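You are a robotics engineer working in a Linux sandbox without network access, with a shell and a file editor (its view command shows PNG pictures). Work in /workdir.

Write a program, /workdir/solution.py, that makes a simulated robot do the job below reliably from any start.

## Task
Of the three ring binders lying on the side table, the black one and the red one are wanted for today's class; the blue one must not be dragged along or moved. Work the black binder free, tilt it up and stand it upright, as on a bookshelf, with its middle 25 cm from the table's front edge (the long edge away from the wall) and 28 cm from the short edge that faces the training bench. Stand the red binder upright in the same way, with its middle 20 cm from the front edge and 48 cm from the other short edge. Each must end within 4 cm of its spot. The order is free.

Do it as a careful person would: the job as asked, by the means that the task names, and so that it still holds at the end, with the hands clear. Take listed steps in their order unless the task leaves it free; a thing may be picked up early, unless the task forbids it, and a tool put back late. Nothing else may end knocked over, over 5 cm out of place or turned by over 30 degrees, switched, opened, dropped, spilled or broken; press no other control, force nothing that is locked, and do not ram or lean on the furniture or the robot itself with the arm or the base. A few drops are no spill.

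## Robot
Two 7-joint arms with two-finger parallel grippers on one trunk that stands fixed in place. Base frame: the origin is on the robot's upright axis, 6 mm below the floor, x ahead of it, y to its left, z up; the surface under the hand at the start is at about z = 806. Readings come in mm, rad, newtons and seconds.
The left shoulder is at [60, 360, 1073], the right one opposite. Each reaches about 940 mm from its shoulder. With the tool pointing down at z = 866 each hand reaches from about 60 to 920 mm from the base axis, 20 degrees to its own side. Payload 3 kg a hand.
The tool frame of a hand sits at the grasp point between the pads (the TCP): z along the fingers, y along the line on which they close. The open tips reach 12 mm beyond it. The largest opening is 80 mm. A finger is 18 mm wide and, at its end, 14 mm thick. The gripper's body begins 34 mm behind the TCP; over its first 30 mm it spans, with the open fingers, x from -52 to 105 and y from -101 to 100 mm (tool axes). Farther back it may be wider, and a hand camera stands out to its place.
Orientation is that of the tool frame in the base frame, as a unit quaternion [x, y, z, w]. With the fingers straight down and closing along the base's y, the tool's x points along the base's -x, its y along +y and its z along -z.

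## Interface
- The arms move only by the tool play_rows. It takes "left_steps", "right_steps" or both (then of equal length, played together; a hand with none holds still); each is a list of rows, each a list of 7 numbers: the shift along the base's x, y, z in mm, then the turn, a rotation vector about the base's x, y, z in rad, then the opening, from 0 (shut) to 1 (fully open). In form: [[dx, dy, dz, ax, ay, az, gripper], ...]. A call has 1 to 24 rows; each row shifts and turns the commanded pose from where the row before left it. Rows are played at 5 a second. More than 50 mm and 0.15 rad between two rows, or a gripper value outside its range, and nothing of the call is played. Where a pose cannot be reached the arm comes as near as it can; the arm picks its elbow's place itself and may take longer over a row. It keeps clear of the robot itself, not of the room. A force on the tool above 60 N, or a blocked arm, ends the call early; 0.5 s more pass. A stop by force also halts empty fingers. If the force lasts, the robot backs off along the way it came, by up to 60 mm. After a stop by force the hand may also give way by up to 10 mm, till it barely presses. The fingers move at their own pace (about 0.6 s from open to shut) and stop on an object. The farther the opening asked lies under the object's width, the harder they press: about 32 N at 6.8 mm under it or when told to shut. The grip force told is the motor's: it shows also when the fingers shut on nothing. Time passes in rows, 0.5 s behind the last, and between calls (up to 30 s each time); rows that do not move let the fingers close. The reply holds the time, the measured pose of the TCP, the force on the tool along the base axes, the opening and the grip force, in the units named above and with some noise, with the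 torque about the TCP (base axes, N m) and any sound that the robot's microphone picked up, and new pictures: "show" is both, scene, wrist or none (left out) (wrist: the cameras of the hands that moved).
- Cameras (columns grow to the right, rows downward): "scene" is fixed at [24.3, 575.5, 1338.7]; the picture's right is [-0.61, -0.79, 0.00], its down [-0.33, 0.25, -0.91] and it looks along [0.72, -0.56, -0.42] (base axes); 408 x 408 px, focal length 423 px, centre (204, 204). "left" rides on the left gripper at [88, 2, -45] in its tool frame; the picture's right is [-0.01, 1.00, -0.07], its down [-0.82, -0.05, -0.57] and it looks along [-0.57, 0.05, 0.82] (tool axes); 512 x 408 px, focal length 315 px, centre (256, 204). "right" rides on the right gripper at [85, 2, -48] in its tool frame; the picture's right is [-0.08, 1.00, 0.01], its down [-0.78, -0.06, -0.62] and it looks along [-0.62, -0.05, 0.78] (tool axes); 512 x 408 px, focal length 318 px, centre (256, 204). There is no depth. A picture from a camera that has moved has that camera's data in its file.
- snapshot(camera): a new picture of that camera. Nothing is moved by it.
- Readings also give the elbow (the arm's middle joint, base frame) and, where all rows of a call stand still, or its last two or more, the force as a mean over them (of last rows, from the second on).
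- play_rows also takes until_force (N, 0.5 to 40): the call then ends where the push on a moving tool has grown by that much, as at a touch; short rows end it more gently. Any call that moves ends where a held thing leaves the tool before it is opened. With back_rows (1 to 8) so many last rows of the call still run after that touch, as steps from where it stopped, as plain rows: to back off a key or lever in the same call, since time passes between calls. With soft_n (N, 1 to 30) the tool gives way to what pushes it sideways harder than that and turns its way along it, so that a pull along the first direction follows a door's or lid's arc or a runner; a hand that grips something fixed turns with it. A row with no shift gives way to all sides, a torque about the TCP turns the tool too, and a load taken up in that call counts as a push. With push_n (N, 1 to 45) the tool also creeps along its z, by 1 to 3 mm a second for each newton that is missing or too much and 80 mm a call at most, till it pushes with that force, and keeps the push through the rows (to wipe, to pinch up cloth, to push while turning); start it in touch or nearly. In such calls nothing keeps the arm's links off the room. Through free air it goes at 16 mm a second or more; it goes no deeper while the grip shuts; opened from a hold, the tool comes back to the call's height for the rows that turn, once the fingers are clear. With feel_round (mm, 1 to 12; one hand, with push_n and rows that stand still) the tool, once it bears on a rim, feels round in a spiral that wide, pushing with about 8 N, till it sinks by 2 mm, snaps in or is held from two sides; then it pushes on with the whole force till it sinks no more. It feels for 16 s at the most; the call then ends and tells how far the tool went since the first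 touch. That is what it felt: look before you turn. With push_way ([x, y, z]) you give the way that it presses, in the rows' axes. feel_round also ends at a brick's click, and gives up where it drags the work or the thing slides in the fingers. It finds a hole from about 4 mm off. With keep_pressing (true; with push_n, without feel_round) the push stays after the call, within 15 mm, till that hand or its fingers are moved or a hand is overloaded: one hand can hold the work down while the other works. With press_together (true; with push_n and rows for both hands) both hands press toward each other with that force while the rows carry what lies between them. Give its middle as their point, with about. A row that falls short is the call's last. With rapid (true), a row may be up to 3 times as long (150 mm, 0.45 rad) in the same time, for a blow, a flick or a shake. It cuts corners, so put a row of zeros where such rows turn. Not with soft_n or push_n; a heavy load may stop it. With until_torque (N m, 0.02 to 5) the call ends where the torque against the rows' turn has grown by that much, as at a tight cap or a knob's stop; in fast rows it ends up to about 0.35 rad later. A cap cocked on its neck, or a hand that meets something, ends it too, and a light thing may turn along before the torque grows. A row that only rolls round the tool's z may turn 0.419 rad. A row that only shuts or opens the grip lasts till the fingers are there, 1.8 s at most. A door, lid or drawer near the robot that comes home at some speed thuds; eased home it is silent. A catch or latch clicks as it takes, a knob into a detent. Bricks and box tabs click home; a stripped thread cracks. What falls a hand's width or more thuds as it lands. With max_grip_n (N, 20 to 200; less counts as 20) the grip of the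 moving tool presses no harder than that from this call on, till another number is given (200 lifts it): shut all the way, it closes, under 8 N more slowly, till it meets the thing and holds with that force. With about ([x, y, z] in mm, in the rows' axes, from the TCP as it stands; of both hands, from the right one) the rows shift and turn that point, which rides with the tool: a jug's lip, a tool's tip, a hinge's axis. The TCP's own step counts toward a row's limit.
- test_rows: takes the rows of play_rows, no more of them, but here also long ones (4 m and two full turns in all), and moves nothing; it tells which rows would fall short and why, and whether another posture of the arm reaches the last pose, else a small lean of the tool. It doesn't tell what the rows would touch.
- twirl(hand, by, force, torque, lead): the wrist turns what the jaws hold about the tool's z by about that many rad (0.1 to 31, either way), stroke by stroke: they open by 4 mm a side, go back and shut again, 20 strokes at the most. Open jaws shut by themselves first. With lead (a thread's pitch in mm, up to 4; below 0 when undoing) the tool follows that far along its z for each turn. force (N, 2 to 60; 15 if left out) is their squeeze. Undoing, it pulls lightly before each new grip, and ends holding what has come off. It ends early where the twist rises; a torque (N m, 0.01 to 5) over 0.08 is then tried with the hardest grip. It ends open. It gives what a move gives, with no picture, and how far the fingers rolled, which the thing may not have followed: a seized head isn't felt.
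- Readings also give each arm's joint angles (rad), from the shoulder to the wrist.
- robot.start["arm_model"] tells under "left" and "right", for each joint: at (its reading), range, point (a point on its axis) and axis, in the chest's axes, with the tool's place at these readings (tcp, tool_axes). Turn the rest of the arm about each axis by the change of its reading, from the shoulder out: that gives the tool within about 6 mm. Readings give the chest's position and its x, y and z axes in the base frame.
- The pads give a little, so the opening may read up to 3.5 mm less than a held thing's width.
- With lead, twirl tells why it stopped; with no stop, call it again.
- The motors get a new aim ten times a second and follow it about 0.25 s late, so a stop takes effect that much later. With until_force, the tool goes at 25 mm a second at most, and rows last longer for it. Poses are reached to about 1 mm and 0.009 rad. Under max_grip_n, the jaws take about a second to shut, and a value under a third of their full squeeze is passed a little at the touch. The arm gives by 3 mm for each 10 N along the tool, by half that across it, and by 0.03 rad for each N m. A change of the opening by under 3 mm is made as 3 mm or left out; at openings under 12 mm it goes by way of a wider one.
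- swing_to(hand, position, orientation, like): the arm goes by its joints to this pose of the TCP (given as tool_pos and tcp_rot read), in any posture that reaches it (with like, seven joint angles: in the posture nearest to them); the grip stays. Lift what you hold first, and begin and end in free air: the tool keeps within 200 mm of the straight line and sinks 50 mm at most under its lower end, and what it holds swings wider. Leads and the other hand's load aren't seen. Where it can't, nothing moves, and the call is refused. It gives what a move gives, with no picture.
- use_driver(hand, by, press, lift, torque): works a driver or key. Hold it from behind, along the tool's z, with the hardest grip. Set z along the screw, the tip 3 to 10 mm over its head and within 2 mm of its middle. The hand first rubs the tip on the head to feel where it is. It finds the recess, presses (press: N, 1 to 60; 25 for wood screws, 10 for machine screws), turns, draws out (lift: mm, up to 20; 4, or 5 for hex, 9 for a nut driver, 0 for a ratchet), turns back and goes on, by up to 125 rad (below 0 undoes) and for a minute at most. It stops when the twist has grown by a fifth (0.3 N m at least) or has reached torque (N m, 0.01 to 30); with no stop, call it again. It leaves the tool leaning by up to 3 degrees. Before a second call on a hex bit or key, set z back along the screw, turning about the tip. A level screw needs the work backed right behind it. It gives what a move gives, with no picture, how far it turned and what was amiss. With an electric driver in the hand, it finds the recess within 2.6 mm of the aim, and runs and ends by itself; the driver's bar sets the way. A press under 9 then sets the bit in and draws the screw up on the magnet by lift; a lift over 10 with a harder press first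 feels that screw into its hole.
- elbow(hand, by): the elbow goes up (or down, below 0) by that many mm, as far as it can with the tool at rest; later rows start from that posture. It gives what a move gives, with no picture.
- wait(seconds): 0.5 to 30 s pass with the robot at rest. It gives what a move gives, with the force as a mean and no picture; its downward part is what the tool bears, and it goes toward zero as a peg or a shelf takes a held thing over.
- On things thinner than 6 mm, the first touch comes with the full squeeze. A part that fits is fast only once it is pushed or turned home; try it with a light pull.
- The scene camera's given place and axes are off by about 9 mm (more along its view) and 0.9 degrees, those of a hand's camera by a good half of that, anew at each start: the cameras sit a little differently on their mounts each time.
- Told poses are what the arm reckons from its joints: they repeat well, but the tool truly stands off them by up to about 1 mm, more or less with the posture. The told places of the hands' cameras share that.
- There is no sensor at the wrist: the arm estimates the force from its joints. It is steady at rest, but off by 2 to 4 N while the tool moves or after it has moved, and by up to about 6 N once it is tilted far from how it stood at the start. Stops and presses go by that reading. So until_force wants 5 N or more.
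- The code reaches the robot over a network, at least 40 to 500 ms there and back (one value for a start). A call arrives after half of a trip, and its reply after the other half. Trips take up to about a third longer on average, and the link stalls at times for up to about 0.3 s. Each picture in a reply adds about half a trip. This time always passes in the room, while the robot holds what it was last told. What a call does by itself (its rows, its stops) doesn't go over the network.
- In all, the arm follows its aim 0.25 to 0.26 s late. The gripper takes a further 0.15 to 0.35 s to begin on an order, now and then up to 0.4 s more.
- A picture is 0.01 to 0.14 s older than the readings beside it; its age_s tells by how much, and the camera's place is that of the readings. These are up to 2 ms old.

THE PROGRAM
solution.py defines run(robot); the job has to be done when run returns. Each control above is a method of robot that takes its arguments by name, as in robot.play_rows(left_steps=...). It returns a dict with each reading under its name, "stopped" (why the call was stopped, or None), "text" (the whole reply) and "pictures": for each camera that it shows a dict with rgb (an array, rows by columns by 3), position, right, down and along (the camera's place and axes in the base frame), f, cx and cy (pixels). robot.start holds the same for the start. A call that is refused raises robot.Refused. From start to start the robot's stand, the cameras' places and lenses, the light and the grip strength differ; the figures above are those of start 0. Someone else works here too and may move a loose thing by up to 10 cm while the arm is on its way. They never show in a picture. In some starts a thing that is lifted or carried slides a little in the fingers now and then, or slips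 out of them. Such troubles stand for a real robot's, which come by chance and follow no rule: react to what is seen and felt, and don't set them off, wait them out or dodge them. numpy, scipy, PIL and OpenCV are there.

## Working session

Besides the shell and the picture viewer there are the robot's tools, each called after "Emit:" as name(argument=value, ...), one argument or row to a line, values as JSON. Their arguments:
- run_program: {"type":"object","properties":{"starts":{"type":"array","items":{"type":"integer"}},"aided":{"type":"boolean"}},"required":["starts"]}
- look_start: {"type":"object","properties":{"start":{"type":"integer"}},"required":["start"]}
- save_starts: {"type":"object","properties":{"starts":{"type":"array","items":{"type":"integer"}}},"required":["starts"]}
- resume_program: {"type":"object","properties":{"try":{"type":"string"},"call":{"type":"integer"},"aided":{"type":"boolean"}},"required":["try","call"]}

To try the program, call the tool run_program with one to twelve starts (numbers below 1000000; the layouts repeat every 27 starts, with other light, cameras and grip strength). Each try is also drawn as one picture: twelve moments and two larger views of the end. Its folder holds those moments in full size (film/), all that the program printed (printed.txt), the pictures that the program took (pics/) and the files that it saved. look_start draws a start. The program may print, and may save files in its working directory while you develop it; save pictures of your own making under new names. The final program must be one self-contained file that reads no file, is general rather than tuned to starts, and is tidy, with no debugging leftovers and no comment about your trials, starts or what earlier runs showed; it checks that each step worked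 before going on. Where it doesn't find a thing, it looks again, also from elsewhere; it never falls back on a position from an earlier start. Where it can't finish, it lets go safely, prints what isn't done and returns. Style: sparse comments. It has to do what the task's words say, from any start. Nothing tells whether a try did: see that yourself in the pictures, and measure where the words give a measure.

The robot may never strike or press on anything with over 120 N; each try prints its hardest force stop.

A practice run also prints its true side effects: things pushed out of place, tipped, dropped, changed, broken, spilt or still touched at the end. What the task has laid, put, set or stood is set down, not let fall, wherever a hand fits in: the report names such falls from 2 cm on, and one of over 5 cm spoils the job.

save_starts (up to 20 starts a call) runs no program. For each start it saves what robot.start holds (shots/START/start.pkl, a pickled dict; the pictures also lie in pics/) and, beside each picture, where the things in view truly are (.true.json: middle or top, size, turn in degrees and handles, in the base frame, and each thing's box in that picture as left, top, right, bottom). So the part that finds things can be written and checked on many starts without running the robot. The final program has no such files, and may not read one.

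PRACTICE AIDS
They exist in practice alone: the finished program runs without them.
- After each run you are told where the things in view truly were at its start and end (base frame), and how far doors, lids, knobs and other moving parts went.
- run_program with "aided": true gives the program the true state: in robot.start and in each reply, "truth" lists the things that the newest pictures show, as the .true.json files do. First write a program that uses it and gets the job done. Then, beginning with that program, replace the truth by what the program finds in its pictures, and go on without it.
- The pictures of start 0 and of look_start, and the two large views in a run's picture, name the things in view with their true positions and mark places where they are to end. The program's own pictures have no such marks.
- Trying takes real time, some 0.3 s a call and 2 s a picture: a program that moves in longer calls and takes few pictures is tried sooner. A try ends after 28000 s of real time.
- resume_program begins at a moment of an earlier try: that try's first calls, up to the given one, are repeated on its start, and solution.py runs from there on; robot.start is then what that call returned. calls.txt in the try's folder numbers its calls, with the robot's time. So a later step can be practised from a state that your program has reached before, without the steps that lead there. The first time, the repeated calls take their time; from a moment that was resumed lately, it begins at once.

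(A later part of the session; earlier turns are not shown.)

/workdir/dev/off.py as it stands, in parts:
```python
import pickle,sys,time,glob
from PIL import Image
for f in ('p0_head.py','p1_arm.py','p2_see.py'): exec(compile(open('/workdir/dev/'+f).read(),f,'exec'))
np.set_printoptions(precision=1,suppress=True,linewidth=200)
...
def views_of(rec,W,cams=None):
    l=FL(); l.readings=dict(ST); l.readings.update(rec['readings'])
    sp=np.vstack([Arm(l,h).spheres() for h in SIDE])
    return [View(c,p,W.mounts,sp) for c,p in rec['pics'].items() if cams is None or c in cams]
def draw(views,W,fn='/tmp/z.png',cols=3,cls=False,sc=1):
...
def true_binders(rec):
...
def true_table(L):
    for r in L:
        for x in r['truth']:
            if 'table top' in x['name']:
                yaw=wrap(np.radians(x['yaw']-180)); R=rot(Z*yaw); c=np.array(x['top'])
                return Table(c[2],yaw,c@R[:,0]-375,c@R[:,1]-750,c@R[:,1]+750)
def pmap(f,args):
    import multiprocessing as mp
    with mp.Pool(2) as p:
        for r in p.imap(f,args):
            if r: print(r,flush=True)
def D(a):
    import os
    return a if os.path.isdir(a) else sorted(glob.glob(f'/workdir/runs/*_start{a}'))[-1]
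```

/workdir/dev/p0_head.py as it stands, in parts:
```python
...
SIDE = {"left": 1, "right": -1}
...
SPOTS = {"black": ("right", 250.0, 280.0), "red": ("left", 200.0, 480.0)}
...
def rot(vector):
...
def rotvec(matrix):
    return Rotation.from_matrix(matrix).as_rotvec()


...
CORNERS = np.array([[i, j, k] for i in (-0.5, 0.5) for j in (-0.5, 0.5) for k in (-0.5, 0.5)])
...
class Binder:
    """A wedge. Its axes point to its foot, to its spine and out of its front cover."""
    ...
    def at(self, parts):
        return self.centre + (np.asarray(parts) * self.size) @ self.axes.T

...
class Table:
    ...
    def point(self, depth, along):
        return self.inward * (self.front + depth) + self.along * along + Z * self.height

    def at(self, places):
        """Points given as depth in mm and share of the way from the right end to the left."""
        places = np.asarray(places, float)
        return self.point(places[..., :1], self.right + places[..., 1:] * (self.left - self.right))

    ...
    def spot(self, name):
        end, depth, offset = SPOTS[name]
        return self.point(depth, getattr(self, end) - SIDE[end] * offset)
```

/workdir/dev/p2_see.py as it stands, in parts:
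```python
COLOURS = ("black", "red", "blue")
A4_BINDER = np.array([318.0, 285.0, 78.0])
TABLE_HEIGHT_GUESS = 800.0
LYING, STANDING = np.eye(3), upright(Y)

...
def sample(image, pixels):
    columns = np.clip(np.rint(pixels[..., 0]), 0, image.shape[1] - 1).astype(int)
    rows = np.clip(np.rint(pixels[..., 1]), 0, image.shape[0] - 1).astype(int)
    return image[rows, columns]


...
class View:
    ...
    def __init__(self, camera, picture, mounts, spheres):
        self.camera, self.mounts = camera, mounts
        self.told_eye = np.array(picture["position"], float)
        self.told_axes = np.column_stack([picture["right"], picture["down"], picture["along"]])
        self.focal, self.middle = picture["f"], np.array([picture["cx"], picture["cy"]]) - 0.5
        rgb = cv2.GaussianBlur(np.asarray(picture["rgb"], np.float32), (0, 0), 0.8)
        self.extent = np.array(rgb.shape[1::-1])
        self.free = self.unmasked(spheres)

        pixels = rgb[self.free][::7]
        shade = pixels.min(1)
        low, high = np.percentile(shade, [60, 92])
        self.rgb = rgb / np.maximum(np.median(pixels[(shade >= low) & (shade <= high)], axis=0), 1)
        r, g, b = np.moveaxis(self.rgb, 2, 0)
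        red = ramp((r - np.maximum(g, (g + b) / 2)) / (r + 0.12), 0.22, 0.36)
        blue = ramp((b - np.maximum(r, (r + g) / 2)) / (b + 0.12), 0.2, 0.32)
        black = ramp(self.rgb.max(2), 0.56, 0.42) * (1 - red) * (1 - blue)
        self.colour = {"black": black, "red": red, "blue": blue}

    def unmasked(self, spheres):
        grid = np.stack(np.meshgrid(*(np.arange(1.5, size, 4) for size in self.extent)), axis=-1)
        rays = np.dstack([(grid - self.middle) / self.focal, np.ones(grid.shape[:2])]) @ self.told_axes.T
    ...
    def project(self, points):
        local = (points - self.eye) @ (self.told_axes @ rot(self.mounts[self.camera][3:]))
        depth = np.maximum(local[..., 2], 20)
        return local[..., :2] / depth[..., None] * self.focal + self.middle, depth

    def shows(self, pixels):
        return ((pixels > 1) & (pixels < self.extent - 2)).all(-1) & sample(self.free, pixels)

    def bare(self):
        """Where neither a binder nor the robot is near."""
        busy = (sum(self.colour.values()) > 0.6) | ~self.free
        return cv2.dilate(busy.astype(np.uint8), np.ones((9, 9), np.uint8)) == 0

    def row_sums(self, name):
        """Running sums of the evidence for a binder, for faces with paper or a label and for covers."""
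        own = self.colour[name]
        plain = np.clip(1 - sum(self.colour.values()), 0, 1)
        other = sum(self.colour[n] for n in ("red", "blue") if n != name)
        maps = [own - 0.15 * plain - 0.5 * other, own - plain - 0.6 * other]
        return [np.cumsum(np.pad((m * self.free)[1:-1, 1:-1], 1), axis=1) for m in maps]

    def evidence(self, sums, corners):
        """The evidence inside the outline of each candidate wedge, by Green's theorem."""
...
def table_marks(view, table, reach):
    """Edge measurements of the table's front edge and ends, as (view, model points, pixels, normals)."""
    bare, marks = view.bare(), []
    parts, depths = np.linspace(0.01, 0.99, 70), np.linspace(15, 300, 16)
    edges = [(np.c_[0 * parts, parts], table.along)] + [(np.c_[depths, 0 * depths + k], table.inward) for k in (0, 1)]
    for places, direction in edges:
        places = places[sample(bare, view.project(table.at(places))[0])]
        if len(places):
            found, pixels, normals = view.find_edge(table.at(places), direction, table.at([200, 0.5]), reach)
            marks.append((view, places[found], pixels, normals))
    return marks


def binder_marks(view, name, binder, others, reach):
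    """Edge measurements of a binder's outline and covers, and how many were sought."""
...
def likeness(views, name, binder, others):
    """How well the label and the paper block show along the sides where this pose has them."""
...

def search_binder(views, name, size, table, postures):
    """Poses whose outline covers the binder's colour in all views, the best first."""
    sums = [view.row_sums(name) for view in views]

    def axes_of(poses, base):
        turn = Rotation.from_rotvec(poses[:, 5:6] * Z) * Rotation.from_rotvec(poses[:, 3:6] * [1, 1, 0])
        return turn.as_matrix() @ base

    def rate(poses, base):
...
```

View /tmp/z.png

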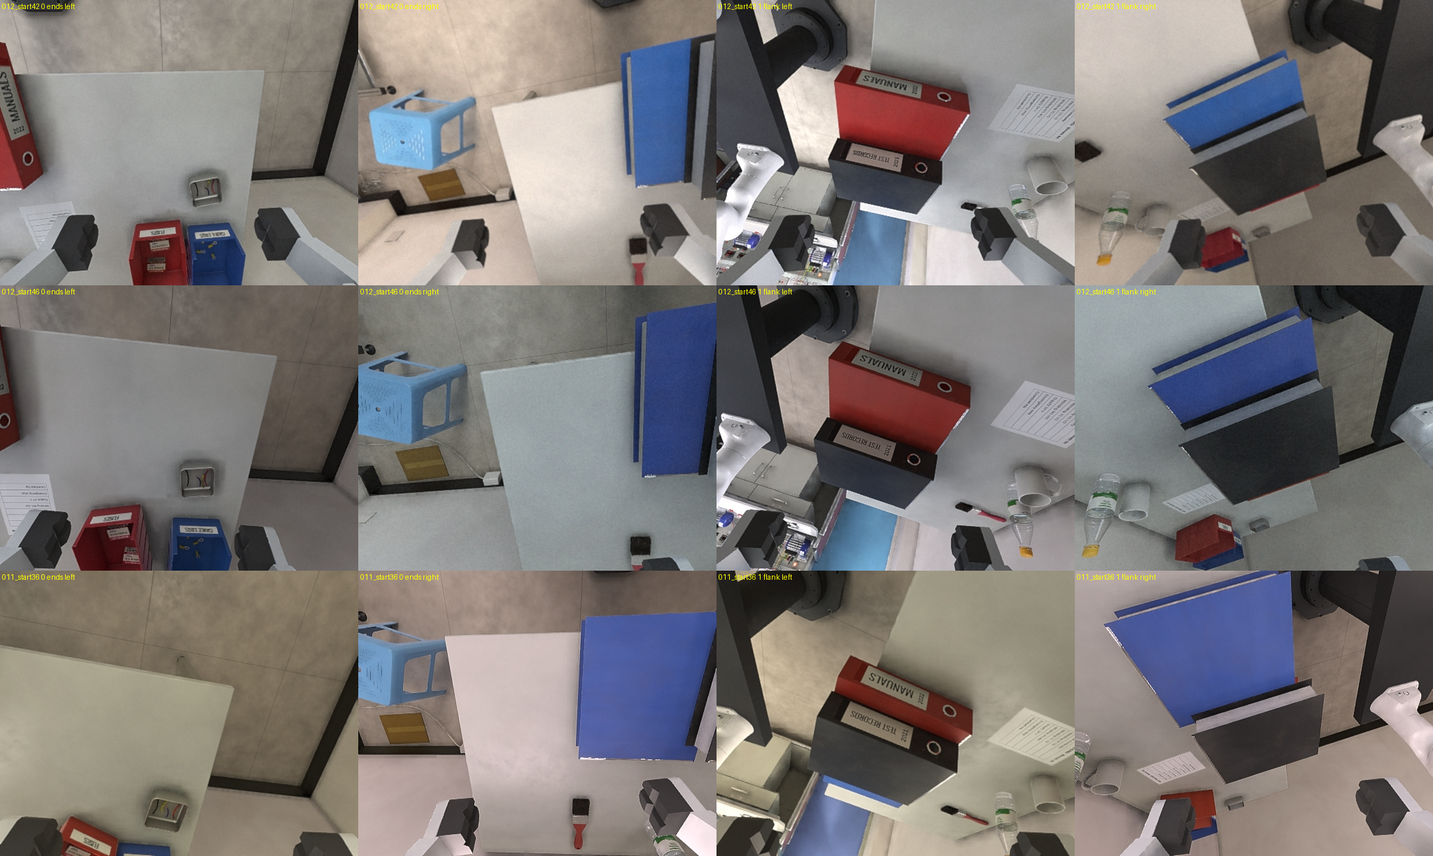

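```bash
cd /workdir/dev && python3 - <<'EOF'
s=open('p2_see.py').read()
a=s.index('def search_binder')
s=s[:a]+'''def search_binder(views, name, size, table):
    """Lying and standing poses whose outline covers the binder's colour in all views, the best first."""
    sums = [view.row_sums(name) for view in views]

    def axes_of(poses, base):
        turn = Rotation.from_rotvec(poses[:, 5:6] * Z) * Rotation.from_rotvec(poses[:, 3:6] * [1, 1, 0])
        return turn.as_matrix() @ base

    def rate(poses, base):
        corners = poses[:, None, :3] + (CORNERS * size) @ axes_of(poses, base).transpose(0, 2, 1)
        areas = np.array([view.evidence(s, corners) for view, s in zip(views, sums)])
        return np.sum(areas / np.sqrt(np.abs(areas) + 3e4), axis=0) - 100 * np.sum(poses[:, 3:5] ** 2, axis=1)

    places = np.array([table.point(depth, along) for depth in np.arange(0, 421, 35)
                       for along in np.arange(table.right, table.left, 35)])
    random = np.random.default_rng(0)
    results = []
    for base in (LYING, STANDING):
        for layer in (0, 0.9):
            middle = Z * (np.abs(base[2]) @ size / 2 + layer * size[2])
            poses = np.vstack([np.c_[places + middle, np.tile([0, 0, yaw], (len(places), 1))]
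                               for yaw in table.yaw + np.arange(8) * np.pi / 8])
            scores = rate(poses, base)
            for _ in range(2):
                best, spread = poses[scores.argmax()], np.array([18, 18, 8, 0.04, 0.03, 0.12])
                scores[np.linalg.norm(poses[:, :3] - best[:3], axis=1) < 200] = -np.inf
                for _ in range(12):
                    trials = best + random.normal(size=(160, 6)) * spread
                    best, spread = trials[np.argsort(rate(trials, base))[-12:]].mean(0), spread * 0.83
                results.append((rate(best[None], base)[0], Binder(best[:3], axes_of(best[None], base)[0], size)))
    return [binder for _, binder in sorted(results, key=lambda result: -result[0])]


def search_table(views):
    """The table's front edge and ends from one view of each end, or None if an end does not show."""
    smooth = {end: cv2.GaussianBlur(view.rgb, (0, 0), 1.2) for end, view in views.items()}

    def contrast(end, points, across):
        view = views[end]
        pixels = [view.project(points + across * offset)[0] for offset in (-12, -4, 4, 12)]
        seen = np.all([view.shows(p) & sample(view.bare, p) for p in pixels[::3]], axis=0)
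        a, b, c, d = (sample(smooth[end], p) for p in pixels)
        step = np.minimum(np.linalg.norm(c - b, axis=-1), np.linalg.norm(d - a, axis=-1))
        return seen * step ** 2 / (step ** 2 + 0.08 ** 2)

    fronts, alongs = np.arange(400, 780, 3.0), np.arange(-1100, 1300, 3.0)
    lines = []
    for yaw in np.radians(np.arange(-15, 15.1, 0.5)):
        inward, along = rot(Z * yaw).T[:2]
        points = fronts[:, None, None] * inward + alongs[::8, None] * along + Z * TABLE_HEIGHT_GUESS
        total = sum(np.sqrt(contrast(end, points, inward).sum(1)) for end in views)
        lines.append((total.max(), yaw, fronts[total.argmax()]))
    _, yaw, front = max(lines)
    table = Table(TABLE_HEIGHT_GUESS, yaw, front, 0.0, 0.0)

    edge = table.point(0, alongs[:, None])
    for end, sign in SIDE.items():
        rim = np.max([contrast(end, edge + table.inward * off, table.inward) for off in (-8, -4, 0, 4, 8)], axis=0)
        rim = ndimage.uniform_filter1d(rim, 35)
        side = contrast(end, edge[:, None] + np.arange(15, 300, 12)[:, None] * table.inward, table.along).mean(1)
        score = side * (0.3 + np.roll(rim, 20 * sign) - np.roll(rim, -20 * sign)) * (alongs * sign > 250)
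        DBG.append((round(score.max(),2), round(score[np.abs(alongs-alongs[score.argmax()])>20].max(),2)))
        if score.max() < 0.12:
            return None
        setattr(table, end, alongs[score.argmax()])
    return table


class World:
    """What is known of the table and the binders, and how the cameras truly sit on their mounts."""

    def __init__(self):
        self.mounts = {camera: np.zeros(6) for camera in ("left", "right", "scene")}
        self.size = A4_BINDER
        self.table = None
        self.binders = {}

    def others(self, name):
        return [binder for other, binder in self.binders.items() if other != name]

    def survey(self, views):
        """Finds the binders and calibrates on them; tells whether all were found."""
        self.size, self.binders = A4_BINDER, {}
        for name in COLOURS:
            if not self.locate(views, name):
                return False
            for reach in (14, 9, 6):
                self.fit(views, list(self.binders), reach, resize=True, calibrate=True)
        return True

    def locate(self, views, name):
        """Seeks a binder afresh; tells whether it was found."""
        before, size, first = self.binders.pop(name, None), self.size, not self.binders
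        best = (0.0, None)
        for self.binders[name] in search_binder(views, name, size, self.table):
            self.size = size
            for reach in (26, 18, 12, 8):
                self.orient(views, name, before)
                self.fit(views, [name], reach, resize=first)
            best = max(best, (self.agreement(views, name, 9 if first else 5), self.binders[name]), key=lambda b: b[0])
            DBG.append((name,round(self.agreement(views, name, 9 if first else 5),2)))
            if best[0] > SURE:
                break
        found = best[0] > LIKELY
        self.binders[name] = best[1] if found else before
        self.size = best[1].size if found else size
        return found

    def track(self, views, name):
        """Follows a binder from where it is thought to be; tells whether it is there."""
        before = self.binders[name]
        for reach in (20, 14, 9, 6):
            self.fit(views, [name], reach)
        if self.agreement(views, name, 5) > SURE:
            return True
        self.binders[name] = before
        return False

    def orient(self, views, name, before):
        """Picks, of the four poses with much the same outline, the one that looks right."""
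        binder = self.binders[name]
        options = [replace(binder, axes=binder.axes @ rot(axis * np.pi)) for axis in (0 * X, X, Y, Z)]
        scores = [likeness(views, name, option, self.others(name))
                  + (0 if before is None else np.trace(option.axes.T @ before.axes)) for option in options]
        self.binders[name] = options[np.argmax(scores)]

    def agreement(self, views, name, reach):
        """The share of a binder's edges that show where they are thought to be."""
        found = sought = 0
        for view in views:
            marks, count = binder_marks(view, name, self.binders[name], self.others(name), reach)
            found, sought = found + sum(len(mark[1]) for mark in marks), sought + count
        return found / max(sought, 30)

    def fit(self, views, names, reach, resize=False, calibrate=False):
        """Moves binders onto the edges seen; to calibrate, also the table and the cameras' mounts."""
        binders, table, marks = dict(self.binders), self.table, []
        for view in views:
            found = {n: binder_marks(view, n, binders[n], self.others(n), reach)[0] for n in names}
            if calibrate and view.camera != "scene":
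                found["table"] = table_marks(view, table, reach)
            marks += [(name, view, *(np.vstack(part) for part in list(zip(*some))[1:]))
                      for name, some in found.items() if some]
        soles = {n: CORNERS[np.argsort(binders[n].corners[:, 2])[:4]] for n in names}
        grounded = [n for n in names if binders[n].at(soles[n])[:, 2].max() < table.height + 40]
        spread = {camera: np.repeat([3.5, 0.006], 3) * (2 if camera == "scene" else 1) for camera in self.mounts}
        cuts = np.cumsum([6 * len(names), 3 * resize, 18 * calibrate, calibrate])

        def residuals(x):
            changes, size, mounts, height, outline = np.split(x, cuts)
            if resize:
                self.size = A4_BINDER + size * SIZE_SPREAD
            if calibrate:
                for camera, mount in zip(self.mounts, mounts.reshape(-1, 6)):
                    self.mounts[camera] = mount * spread[camera]
                self.table = Table(TABLE_HEIGHT_GUESS + height[0] * 10, table.yaw + outline[0] / 500,
                                   *(outline[1:] + [table.front, table.right, table.left]))
            for name, change in zip(names, changes.reshape(-1, 6)):
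                start = binders[name]
                self.binders[name] = Binder(start.centre + change[:3], rot(change[3:] / 200) @ start.axes, self.size)
            things = dict(self.binders, table=self.table)
            misses = np.concatenate([np.sum((view.project(things[name].at(parts))[0] - pixels) * normals, axis=1)
                                     for name, view, parts, pixels, normals in marks] + [[0]])
            rests = [self.binders[n].at(soles[n])[:, 2] - self.table.height for n in grounded]
            scale = reach / 6
            robust = np.sign(misses) * scale * np.sqrt(np.log1p((misses / scale) ** 2))
            return np.concatenate([robust / 2, changes / 20, size, mounts, height, *rests])

        start = [np.zeros(6 * len(names))] + [(self.size - A4_BINDER) / SIZE_SPREAD] * resize
        if calibrate:
            start += [self.mounts[camera] / spread[camera] for camera in self.mounts]
            start += [[(table.height - TABLE_HEIGHT_GUESS) / 10, 0, 0, 0, 0]]
        residuals(least_squares(residuals, np.concatenate(start), max_nfev=12, x_scale=5).x)
'''
s=s.replace('''    def bare(self):
        """Where neither a binder nor the robot is near."""
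        busy = (sum(self.colour.values()) > 0.6) | ~self.free
        return cv2.dilate(busy.astype(np.uint8), np.ones((9, 9), np.uint8)) == 0

''','')
s=s.replace('''        self.colour = {"black": black, "red": red, "blue": blue}
''','''        self.colour = {"black": black, "red": red, "blue": blue}
        busy = (red + blue > 0.6) | (self.rgb.max(2) < 0.42) | ~self.free
        self.bare = ndimage.maximum_filter(ndimage.minimum_filter(~busy, 39), 31)
''')
s=s.replace("TABLE_HEIGHT_GUESS = 800.0\n","SIZE_SPREAD = np.array([12.0, 12.0, 3.5])\nTABLE_HEIGHT_GUESS = 800.0\nLIKELY, SURE = 0.5, 0.7\n")
open('p2_see.py','w').write(s)
EOF
sed -i 's/^import pickle,sys,time,glob/import pickle,sys,time,glob\nDBG=[]/' off.py
cat > t1.py <<'EOF'
from off import *
def f(a):
    d=D(a); DBG.clear()
    L=pickle.load(open(d+'/looks.pkl','rb')); W=World(); t0=time.time()
    V=views_of(L[0],W)+views_of(L[1],W,('left','right'))+views_of(L[2],W,('left','right'))
    W.table=search_table({v.camera:v for v in V[:3] if v.camera!='scene'})
    if W.table is None: return a+' no table '+str(DBG)
    ok=W.survey(V); T=true_binders(L[0]); tt=true_table(L); I=lambda v:np.round(v).astype(int)
    dbg=' '.join(str(x[0])[:4]+':'+str(x[1]) for x in DBG)
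    if not ok: return a+' FAIL '+dbg
    pickle.dump((W.mounts,W.size,vars(W.table),{n:vars(b) for n,b in W.binders.items()}),open('/tmp/w_'+d.split('/')[-1]+'.pkl','wb'))
    if len(sys.argv)==2: draw(V,W,cols=4,sc=.8)
    return ' '.join(map(str,[a,'%.0fs'%(time.time()-t0),'spots',*([I(W.table.spot(n)-tt.spot(n)) for n in SPOTS] if tt else ''),'len %.0f'%(W.table.left-W.table.right),'sz',I(W.size-T['red'].size),
      *[f"{I(W.binders[n].at([-.5,0,.5])-T[n].at([-.5,0,.5]))}{I(np.degrees(rotvec(W.binders[n].axes@T[n].axes.T)))} {W.agreement(V,n,5):.2f}" for n in COLOURS],dbg]))
pmap(f,sys.argv[1:])
EOF
export OMP_NUM_THREADS=1 OPENBLAS_NUM_THREADS=1; time python3 t1.py $(seq 27 64)
```

```text
multiprocessing.pool.RemoteTraceback: 
"""
Traceback (most recent call last):
  File "/workdir/dev/t1.py", line 8, in f
    ok=W.survey(V); T=true_binders(L[0]); tt=true_table(L); I=lambda v:np.round(v).astype(int)
  File "p2_see.py", line 281, in survey
    self.fit(views, list(self.binders), reach, resize=True, calibrate=True)
    ~~~~~~~~^^^^^^^^^^^^^^^^^^^^^^^^^^^^^^^^^^^^^^^^^^^^^^^^^^^^^^^^^^^^^^^
  File "p2_see.py", line 334, in fit
    found["table"] = table_marks(view, table, reach)
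                     ~~~~~~~~~~~^^^^^^^^^^^^^^^^^^^^
  File "p2_see.py", line 141, in table_marks
    bare, marks = view.bare(), []
                  ~~~~~~~~~^^
TypeError: 'numpy.ndarray' object is not callable
"""

The above exception was the direct cause of the following exception:

Traceback (most recent call last):
  File "/workdir/dev/t1.py", line 15, in <module>
    pmap(f,sys.argv[1:])
    ~~~~^^^^^^^^^^^^^^^^
  File "/workdir/dev/off.py", line 51, in pmap
    for r in p.imap(f,args):
             ~~~~~~^^^^^^^^
TypeError: 'numpy.ndarray' object is not callable

real	0m11.607s
user	0m21.474s
sys	0m0.159s
```

```bash
cd /workdir/dev && sed -i 's/    bare, marks = view.bare(), \[\]/    marks = []/; s/places = places\[sample(bare, /places = places[sample(view.bare, /' p2_see.py; export OMP_NUM_THREADS=1 OPENBLAS_NUM_THREADS=1; time python3 t1.py $(seq 27 64)
```

```text
27 28s spots [1 0 1] [-3 -3  1] len 1497 sz [-53  56  -6] [ 168 -121   -5][ 0 -2 90] 0.80 [ 171 -123   -4][ 0  0 91] 0.62 [ 169 -119   -4][ 0 -1 90] 0.87 0.96:0.07 0.95:0.35 blac:0.69 blac:0.64 blac:0.26 blac:0.17 blac:0.18 blac:0.11 blac:0.04 blac:0.09 red:0.5 red:0.51 red:0.25 red:0.0 red:0.08 red:0.0 red:0.0 red:0.02 blue:0.84
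28 20s spots [3 2 4] [ 0 -6  4] len 1491 sz [-3 -1 -3] [ 1 -2  1][0 0 1] 0.64 [ 2 -1  1][0 0 0] 0.83 [328  -5 -63][  -3 -180   -4] 0.91 0.93:0.06 1.19:0.25 blac:0.61 blac:0.13 blac:0.01 blac:0.03 blac:0.1 blac:0.03 blac:0.05 blac:0.08 red:0.75 blue:0.9
29 12s spots [-3  2  3] [ 2 -2  3] len 1495 sz [-3  0 -3] [0 1 0][0 0 0] 0.90 [2 1 0][0 0 0] 0.86 [306  14 -67][ -9 180   4] 0.94 0.81:0.09 0.8:0.22 blac:0.92 red:0.78 blue:0.95
30 12s spots [2 1 0] [-1 -2  0] len 1497 sz [-3  0 -3] [ 1  0 -2][0 0 0] 0.92 [ 1  1 -3][0 0 0] 0.91 [ 1  0 -3][0 0 0] 0.92 0.95:0.13 0.92:0.19 blac:0.8 red:0.88 blue:0.93
31 29s spots [0 6 5] [ 0 -2  5] len 1492 sz [-6  0 -2] [1 0 1][0 0 0] 0.68 [ 1 -1  3][0 0 0] 0.86 [3 1 3][0 0 0] 0.74 0.91:0.06 1.08:0.39 blac:0.65 blac:0.65 blac:0.12 blac:0.1 blac:0.08 blac:0.05 blac:0.07 blac:0.04 red:0.51 red:0.51 red:0.1 red:0.24 red:0.41 red:0.18 red:0.0 red:0.0 blue:0.09 blue:0.06 blue:0.72
32 27s spots [4 3 7] [-2 -5  7] len 1493 sz [-5  0 -3] [1 1 4][0 0 0] 0.84 [ 2 -2  5][0 0 0] 0.85 [143 183   5][  0   0 -89] 0.68 0.88:0.06 0.96:0.38 blac:0.59 blac:0.59 blac:0.09 blac:0.21 blac:0.09 blac:0.04 blac:0.02 blac:0.0 red:0.85 blue:0.09 blue:0.68 blue:0.68 blue:0.06 blue:0.13 blue:0.28 blue:0.13 blue:0.11
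33 12s spots [6 0 2] [-1 -3  2] len 1498 sz [-2  2 -3] [ 0 -2 -1][0 0 1] 0.81 [ 1 -1 -1][0 0 0] 0.86 [ 168 -130   -2][ 0  0 90] 0.74 0.95:0.09 0.79:0.2 blac:0.72 red:0.77 blue:0.74
34 11s spots [-3  3  2] [ 3 -2  2] len 1494 sz [-3  0 -3] [ 1  0 -1][0 0 0] 0.84 [1 1 0][0 0 0] 0.88 [0 0 0][0 0 0] 0.81 1.02:0.08 0.78:0.18 blac:0.85 red:0.88 blue:0.81
35 19s spots [1 2 1] [-4 -5  1] len 1494 sz [-4 -1 -2] [ 0 -2 -2][0 0 1] 0.90 [ 0 -1 -1][0 0 0] 0.72 [ 0 -1 -1][0 0 0] 0.92 0.95:0.04 0.87:0.3 blac:0.7 red:0.67 red:0.68 red:0.0 red:0.2 red:0.0 red:0.0 red:0.0 red:0.0 blue:0.92
36 FAIL 0.89:0.06 0.61:0.39 blac:0.32 blac:0.62 blac:0.08 blac:0.03 blac:0.03 blac:0.0 blac:0.02 blac:0.03 red:0.2 red:0.27 red:0.22 red:0.18 red:0.0 red:0.0 red:0.0 red:0.35
37 12s spots [-2  4  6] [-1 -2  6] len 1494 sz [-4 -2 -2] [ 1 -1  4][0 0 0] 0.86 [1 0 5][0 0 0] 0.85 [1 0 5][0 0 0] 0.89 0.91:0.06 1.24:0.28 blac:0.83 red:0.84 blue:0.88
38 19s spots [-1  3  4] [ 1 -3  4] len 1494 sz [-3  0 -3] [-1  1  2][0 0 0] 0.88 [0 0 3][0 0 0] 0.93 [ 151 -133    3][ 0  0 90] 0.66 1.03:0.06 1.08:0.29 blac:0.74 red:0.92 blue:0.68 blue:0.6 blue:0.11 blue:0.05 blue:0.09 blue:0.1 blue:0.12 blue:0.06
39 23s spots [0 3 1] [ 1 -3  1] len 1495 sz [-4 -1 -2] [ 0  0 -2][0 0 0] 0.75 [ 1  0 -1][0 0 0] 0.89 [ 0  1 -1][0 0 0] 0.77 0.9:0.08 1.02:0.31 blac:0.61 blac:0.31 blac:0.13 blac:0.18 blac:0.04 blac:0.18 blac:0.02 blac:0.02 red:0.86 blue:0.06 blue:0.07 blue:0.55 blue:0.13 blue:0.77
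40 FAIL 0.87:0.08 0.83:0.3 blac:0.69 blac:0.7 blac:0.14 blac:0.11 blac:0.06 blac:0.12 blac:0.11 blac:0.03 red:0.45 red:0.45 red:0.09 red:0.31 red:0.2 red:0.0 red:0.23 red:0.0
41 FAIL 0.91:0.06 1.09:0.26 blac:0.72 red:0.42 red:0.42 red:0.16 red:0.32 red:0.0 red:0.0 red:0.0 red:0.0
42 26s spots [-2  2 -1] [ 1 -1 -1] len 1497 sz [-3  0 -3] [ 1  1 -3][0 0 0] 0.76 [ 1  1 -4][0 0 0] 0.86 [ 150 -132   -4][ 0  0 89] 0.65 0.74:0.08 0.85:0.26 blac:0.55 blac:0.51 blac:0.14 blac:0.01 blac:0.0 blac:0.0 blac:0.06 blac:0.13 red:0.85 blue:0.64 blue:0.12 blue:0.3 blue:0.05 blue:0.35 blue:0.14 blue:0.13 blue:0.18
43 19s spots [  -5 -135    4] [-4 -5  4] len 1631 sz [-3 -1 -3] [ 0 -3  2][0 0 1] 0.78 [ 0 -2  1][0 0 1] 0.67 [0 1 1][0 0 0] 0.85 0.91:0.14 0.45:0.41 blac:0.72 red:0.57 red:0.27 red:0.38 red:0.25 red:0.18 red:0.0 red:0.0 red:0.0 blue:0.82
44 21s spots [4 0 1] [-1 -5  1] len 1494 sz [-4 -1 -2] [-1 -1 -1][0 0 0] 0.70 [-1 -2 -1][0 0 0] 0.83 [-1 -1  0][0 0 0] 0.86 0.73:0.16 1.09:0.28 blac:0.69 blac:0.69 blac:0.1 blac:0.14 blac:0.03 blac:0.04 blac:0.05 blac:0.08 red:0.82 blue:0.07 blue:0.14 blue:0.86
45 19s spots [-4  1  7] [ 1 -2  7] len 1497 sz [ 1  4 -1] [-2 -1  7][0 0 0] 0.88 [-1 -1  6][0 0 0] 0.74 [321 -40 -67][ 19 179   5] 0.85 0.85:0.19 0.83:0.38 blac:0.83 red:0.66 red:0.31 red:0.03 red:0.0 red:0.0 red:0.04 red:0.0 red:0.0 blue:0.8
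46 FAIL 0.89:0.05 0.48:0.44 blac:0.78 red:0.5 red:0.5 red:0.09 red:0.07 red:0.24 red:0.18 red:0.13 red:0.0
47 FAIL 0.79:0.1 1.07:0.37 blac:0.74 red:0.34 red:0.34 red:0.21 red:0.32 red:0.12 red:0.0 red:0.0 red:0.0
48 23s spots [ -8 -85  -1] [-3 -3 -1] len 1583 sz [-5 -1 -2] [ 0 -1 -3][0 0 0] 0.73 [ 0  0 -3][0 0 0] 0.88 [ 0 -1 -3][0 0 0] 0.74 0.71:0.1 0.56:0.49 blac:0.71 red:0.54 red:0.54 red:0.1 red:0.41 red:0.0 red:0.0 red:0.0 red:0.0 blue:0.12 blue:0.04 blue:0.11 blue:0.74
49 FAIL 0.95:0.05 0.47:0.36 blac:0.71 red:0.32 red:0.35 red:0.0 red:0.09 red:0.14 red:0.0 red:0.2 red:0.0
50 27s spots [ 3 -2  2] [-3 -5  2] len 1497 sz [-2  0 -4] [ 1 -1 -2][0 0 0] 0.62 [ 2 -1 -2][0 0 0] 0.76 [ 152 -136   -2][ 0  0 90] 0.68 0.97:0.07 0.78:0.21 blac:0.61 blac:0.61 blac:0.13 blac:0.0 blac:0.03 blac:0.11 blac:0.0 blac:0.09 red:0.73 blue:0.22 blue:0.05 blue:0.06 blue:0.67 blue:0.67 blue:0.14 blue:0.15 blue:0.07
51 20s spots [4 2 1] [-6 -4  1] len 1494 sz [-4 -2 -2] [ 0  0 -1][0 0 0] 0.71 [-1  0 -1][0 0 0] 0.85 [-1 -2 -1][0 0 1] 0.86 0.95:0.04 0.74:0.33 blac:0.68 blac:0.31 blac:0.12 blac:0.34 blac:0.21 blac:0.1 blac:0.26 blac:0.01 red:0.8 blue:0.85
52 29s spots [0 1 1] [-3 -6  1] len 1494 sz [-4 -1 -3] [ 0 -1  0][0 0 0] 0.79 [ 1 -1 -1][0 0 0] 0.82 [313  17 -70][  10 -180   -4] 0.80 0.9:0.07 0.85:0.2 blac:0.6 blac:0.6 blac:0.14 blac:0.11 blac:0.14 blac:0.0 blac:0.0 blac:0.0 red:0.63 red:0.62 red:0.11 red:0.12 red:0.38 red:0.0 red:0.21 red:0.0 blue:0.64 blue:0.14 blue:0.8
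53 36s spots [ 2  3 -1] [-5 -4 -1] len 1493 sz [-4 -1 -4] [ 0  1 -4][0 0 0] 0.84 [ 131 -183   -3][ 0  0 91] 0.63 [ 133 -151   -3][ 0  0 90] 0.66 0.91:0.06 0.73:0.27 blac:0.61 blac:0.61 blac:0.33 blac:0.17 blac:0.15 blac:0.11 blac:0.09 blac:0.02 red:0.47 red:0.56 red:0.1 red:0.11 red:0.19 red:0.24 red:0.0 red:0.0 blue:0.65 blue:0.65 blue:0.06 blue:0.07 blue:0.08 blue:0.05 blue:0.17 blue:0.09
54 FAIL 0.95:0.07 0.82:0.37 blac:0.87 red:0.44 red:0.45 red:0.18 red:0.12 red:0.07 red:0.0 red:0.0 red:0.03
55 FAIL 0.9:0.06 1.18:0.34 blac:0.88 red:0.46 red:0.46 red:0.34 red:0.09 red:0.0 red:0.0 red:0.05 red:0.0
56 12s spots [-3  1  1] [ 1 -3  1] len 1495 sz [-4 -1 -3] [ 1  0 -1][0 0 0] 0.89 [ 2  0 -1][0 0 0] 0.83 [ 1  0 -1][0 0 0] 0.94 0.92:0.06 0.89:0.2 blac:0.84 red:0.82 blue:0.94
57 19s spots [2 3 4] [ 1 -3  4] len 1494 sz [-3  0 -3] [1 1 1][0 0 0] 0.93 [1 1 1][0 0 0] 0.89 [326  25 -65][-13 179   4] 0.93 1.02:0.12 0.85:0.21 blac:0.55 blac:0.55 blac:0.13 blac:0.14 blac:0.24 blac:0.28 blac:0.01 blac:0.23 red:0.9 blue:0.93
58 FAIL 0.93:0.09 1.02:0.15 blac:0.83 red:0.72 blue:0.07 blue:0.09 blue:0.49 blue:0.15 blue:0.35 blue:0.09 blue:0.11 blue:0.32
59 12s spots [  -2 -110    3] [-4 -3  3] len 1608 sz [-4  0 -3] [ 1 -1  0][0 0 0] 0.75 [ 0 -1  1][0 0 1] 0.84 [0 0 1][0 0 0] 0.90 0.9:0.05 0.46:0.43 blac:0.72 red:0.83 blue:0.88
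60 14s spots [2 1 1] [-2 -2  1] len 1498 sz [-3  2 -3] [ 1  0 -2][0 0 0] 0.83 [ 1 -1 -2][0 0 0] 0.87 [ 167 -129   -2][ 0  0 90] 0.81 1.03:0.12 0.81:0.17 blac:0.74 red:0.65 red:0.8 blue:0.81
61 29s spots [-4  3 -1] [ 2 -1 -1] len 1495 sz [-4 -1 -3] [ 0  2 -3][0 0 0] 0.77 [ 1  1 -3][0 0 0] 0.90 [ 159 -121   -3][ 0  0 89] 0.67 1.03:0.08 0.87:0.2 blac:0.68 blac:0.67 blac:0.12 blac:0.03 blac:0.02 blac:0.03 blac:0.09 blac:0.11 red:0.71 blue:0.67 blue:0.16 blue:0.67 blue:0.08 blue:0.07 blue:0.24 blue:0.13 blue:0.11
62 12s spots [2 2 1] [-2 -4  1] len 1494 sz [-5 -3  0] [ 0 -2  0][0 0 0] 0.88 [ 1 -1  1][0 0 0] 0.83 [ 0 -1  0][0 0 0] 0.91 0.85:0.09 0.85:0.31 blac:0.89 red:0.75 blue:0.91
63 28s spots [-4  2  3] [-3 -4  3] len 1494 sz [-2  1 -3] [-3 -1  1][0 0 0] 0.71 [-2 -2  0][0 0 0] 0.74 [317 -40 -71][ 19 179   4] 0.87 0.86:0.08 0.42:0.39 blac:0.54 blac:0.52 blac:0.12 blac:0.14 blac:0.2 blac:0.14 blac:0.02 blac:0.0 red:0.09 red:0.17 red:0.12 red:0.14 red:0.0 red:0.0 red:0.0 red:0.61 blue:0.87
64 12s spots [-2  3  4] [-2 -3  4] len 1494 sz [-4 -2 -2] [-1 -2  2][0 0 0] 0.88 [ 0 -1  2][0 0 0] 0.83 [ 1 -1  2][0 0 0] 0.88 0.82:0.11 0.86:0.42 blac:0.79 red:0.83 blue:0.87
real	6m6.747s
user	11m56.001s
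sys	0m0.430s
```

```bash
cd /workdir/dev && python3 t1.py 50
```

```text
50 27s spots [ 3 -2  2] [-3 -5  2] len 1497 sz [-2  0 -4] [ 1 -1 -2][0 0 0] 0.62 [ 2 -1 -2][0 0 0] 0.76 [ 152 -136   -2][ 0  0 90] 0.68 0.97:0.07 0.78:0.21 blac:0.61 blac:0.61 blac:0.13 blac:0.0 blac:0.03 blac:0.11 blac:0.0 blac:0.09 red:0.73 blue:0.22 blue:0.05 blue:0.06 blue:0.67 blue:0.67 blue:0.14 blue:0.15 blue:0.07
```

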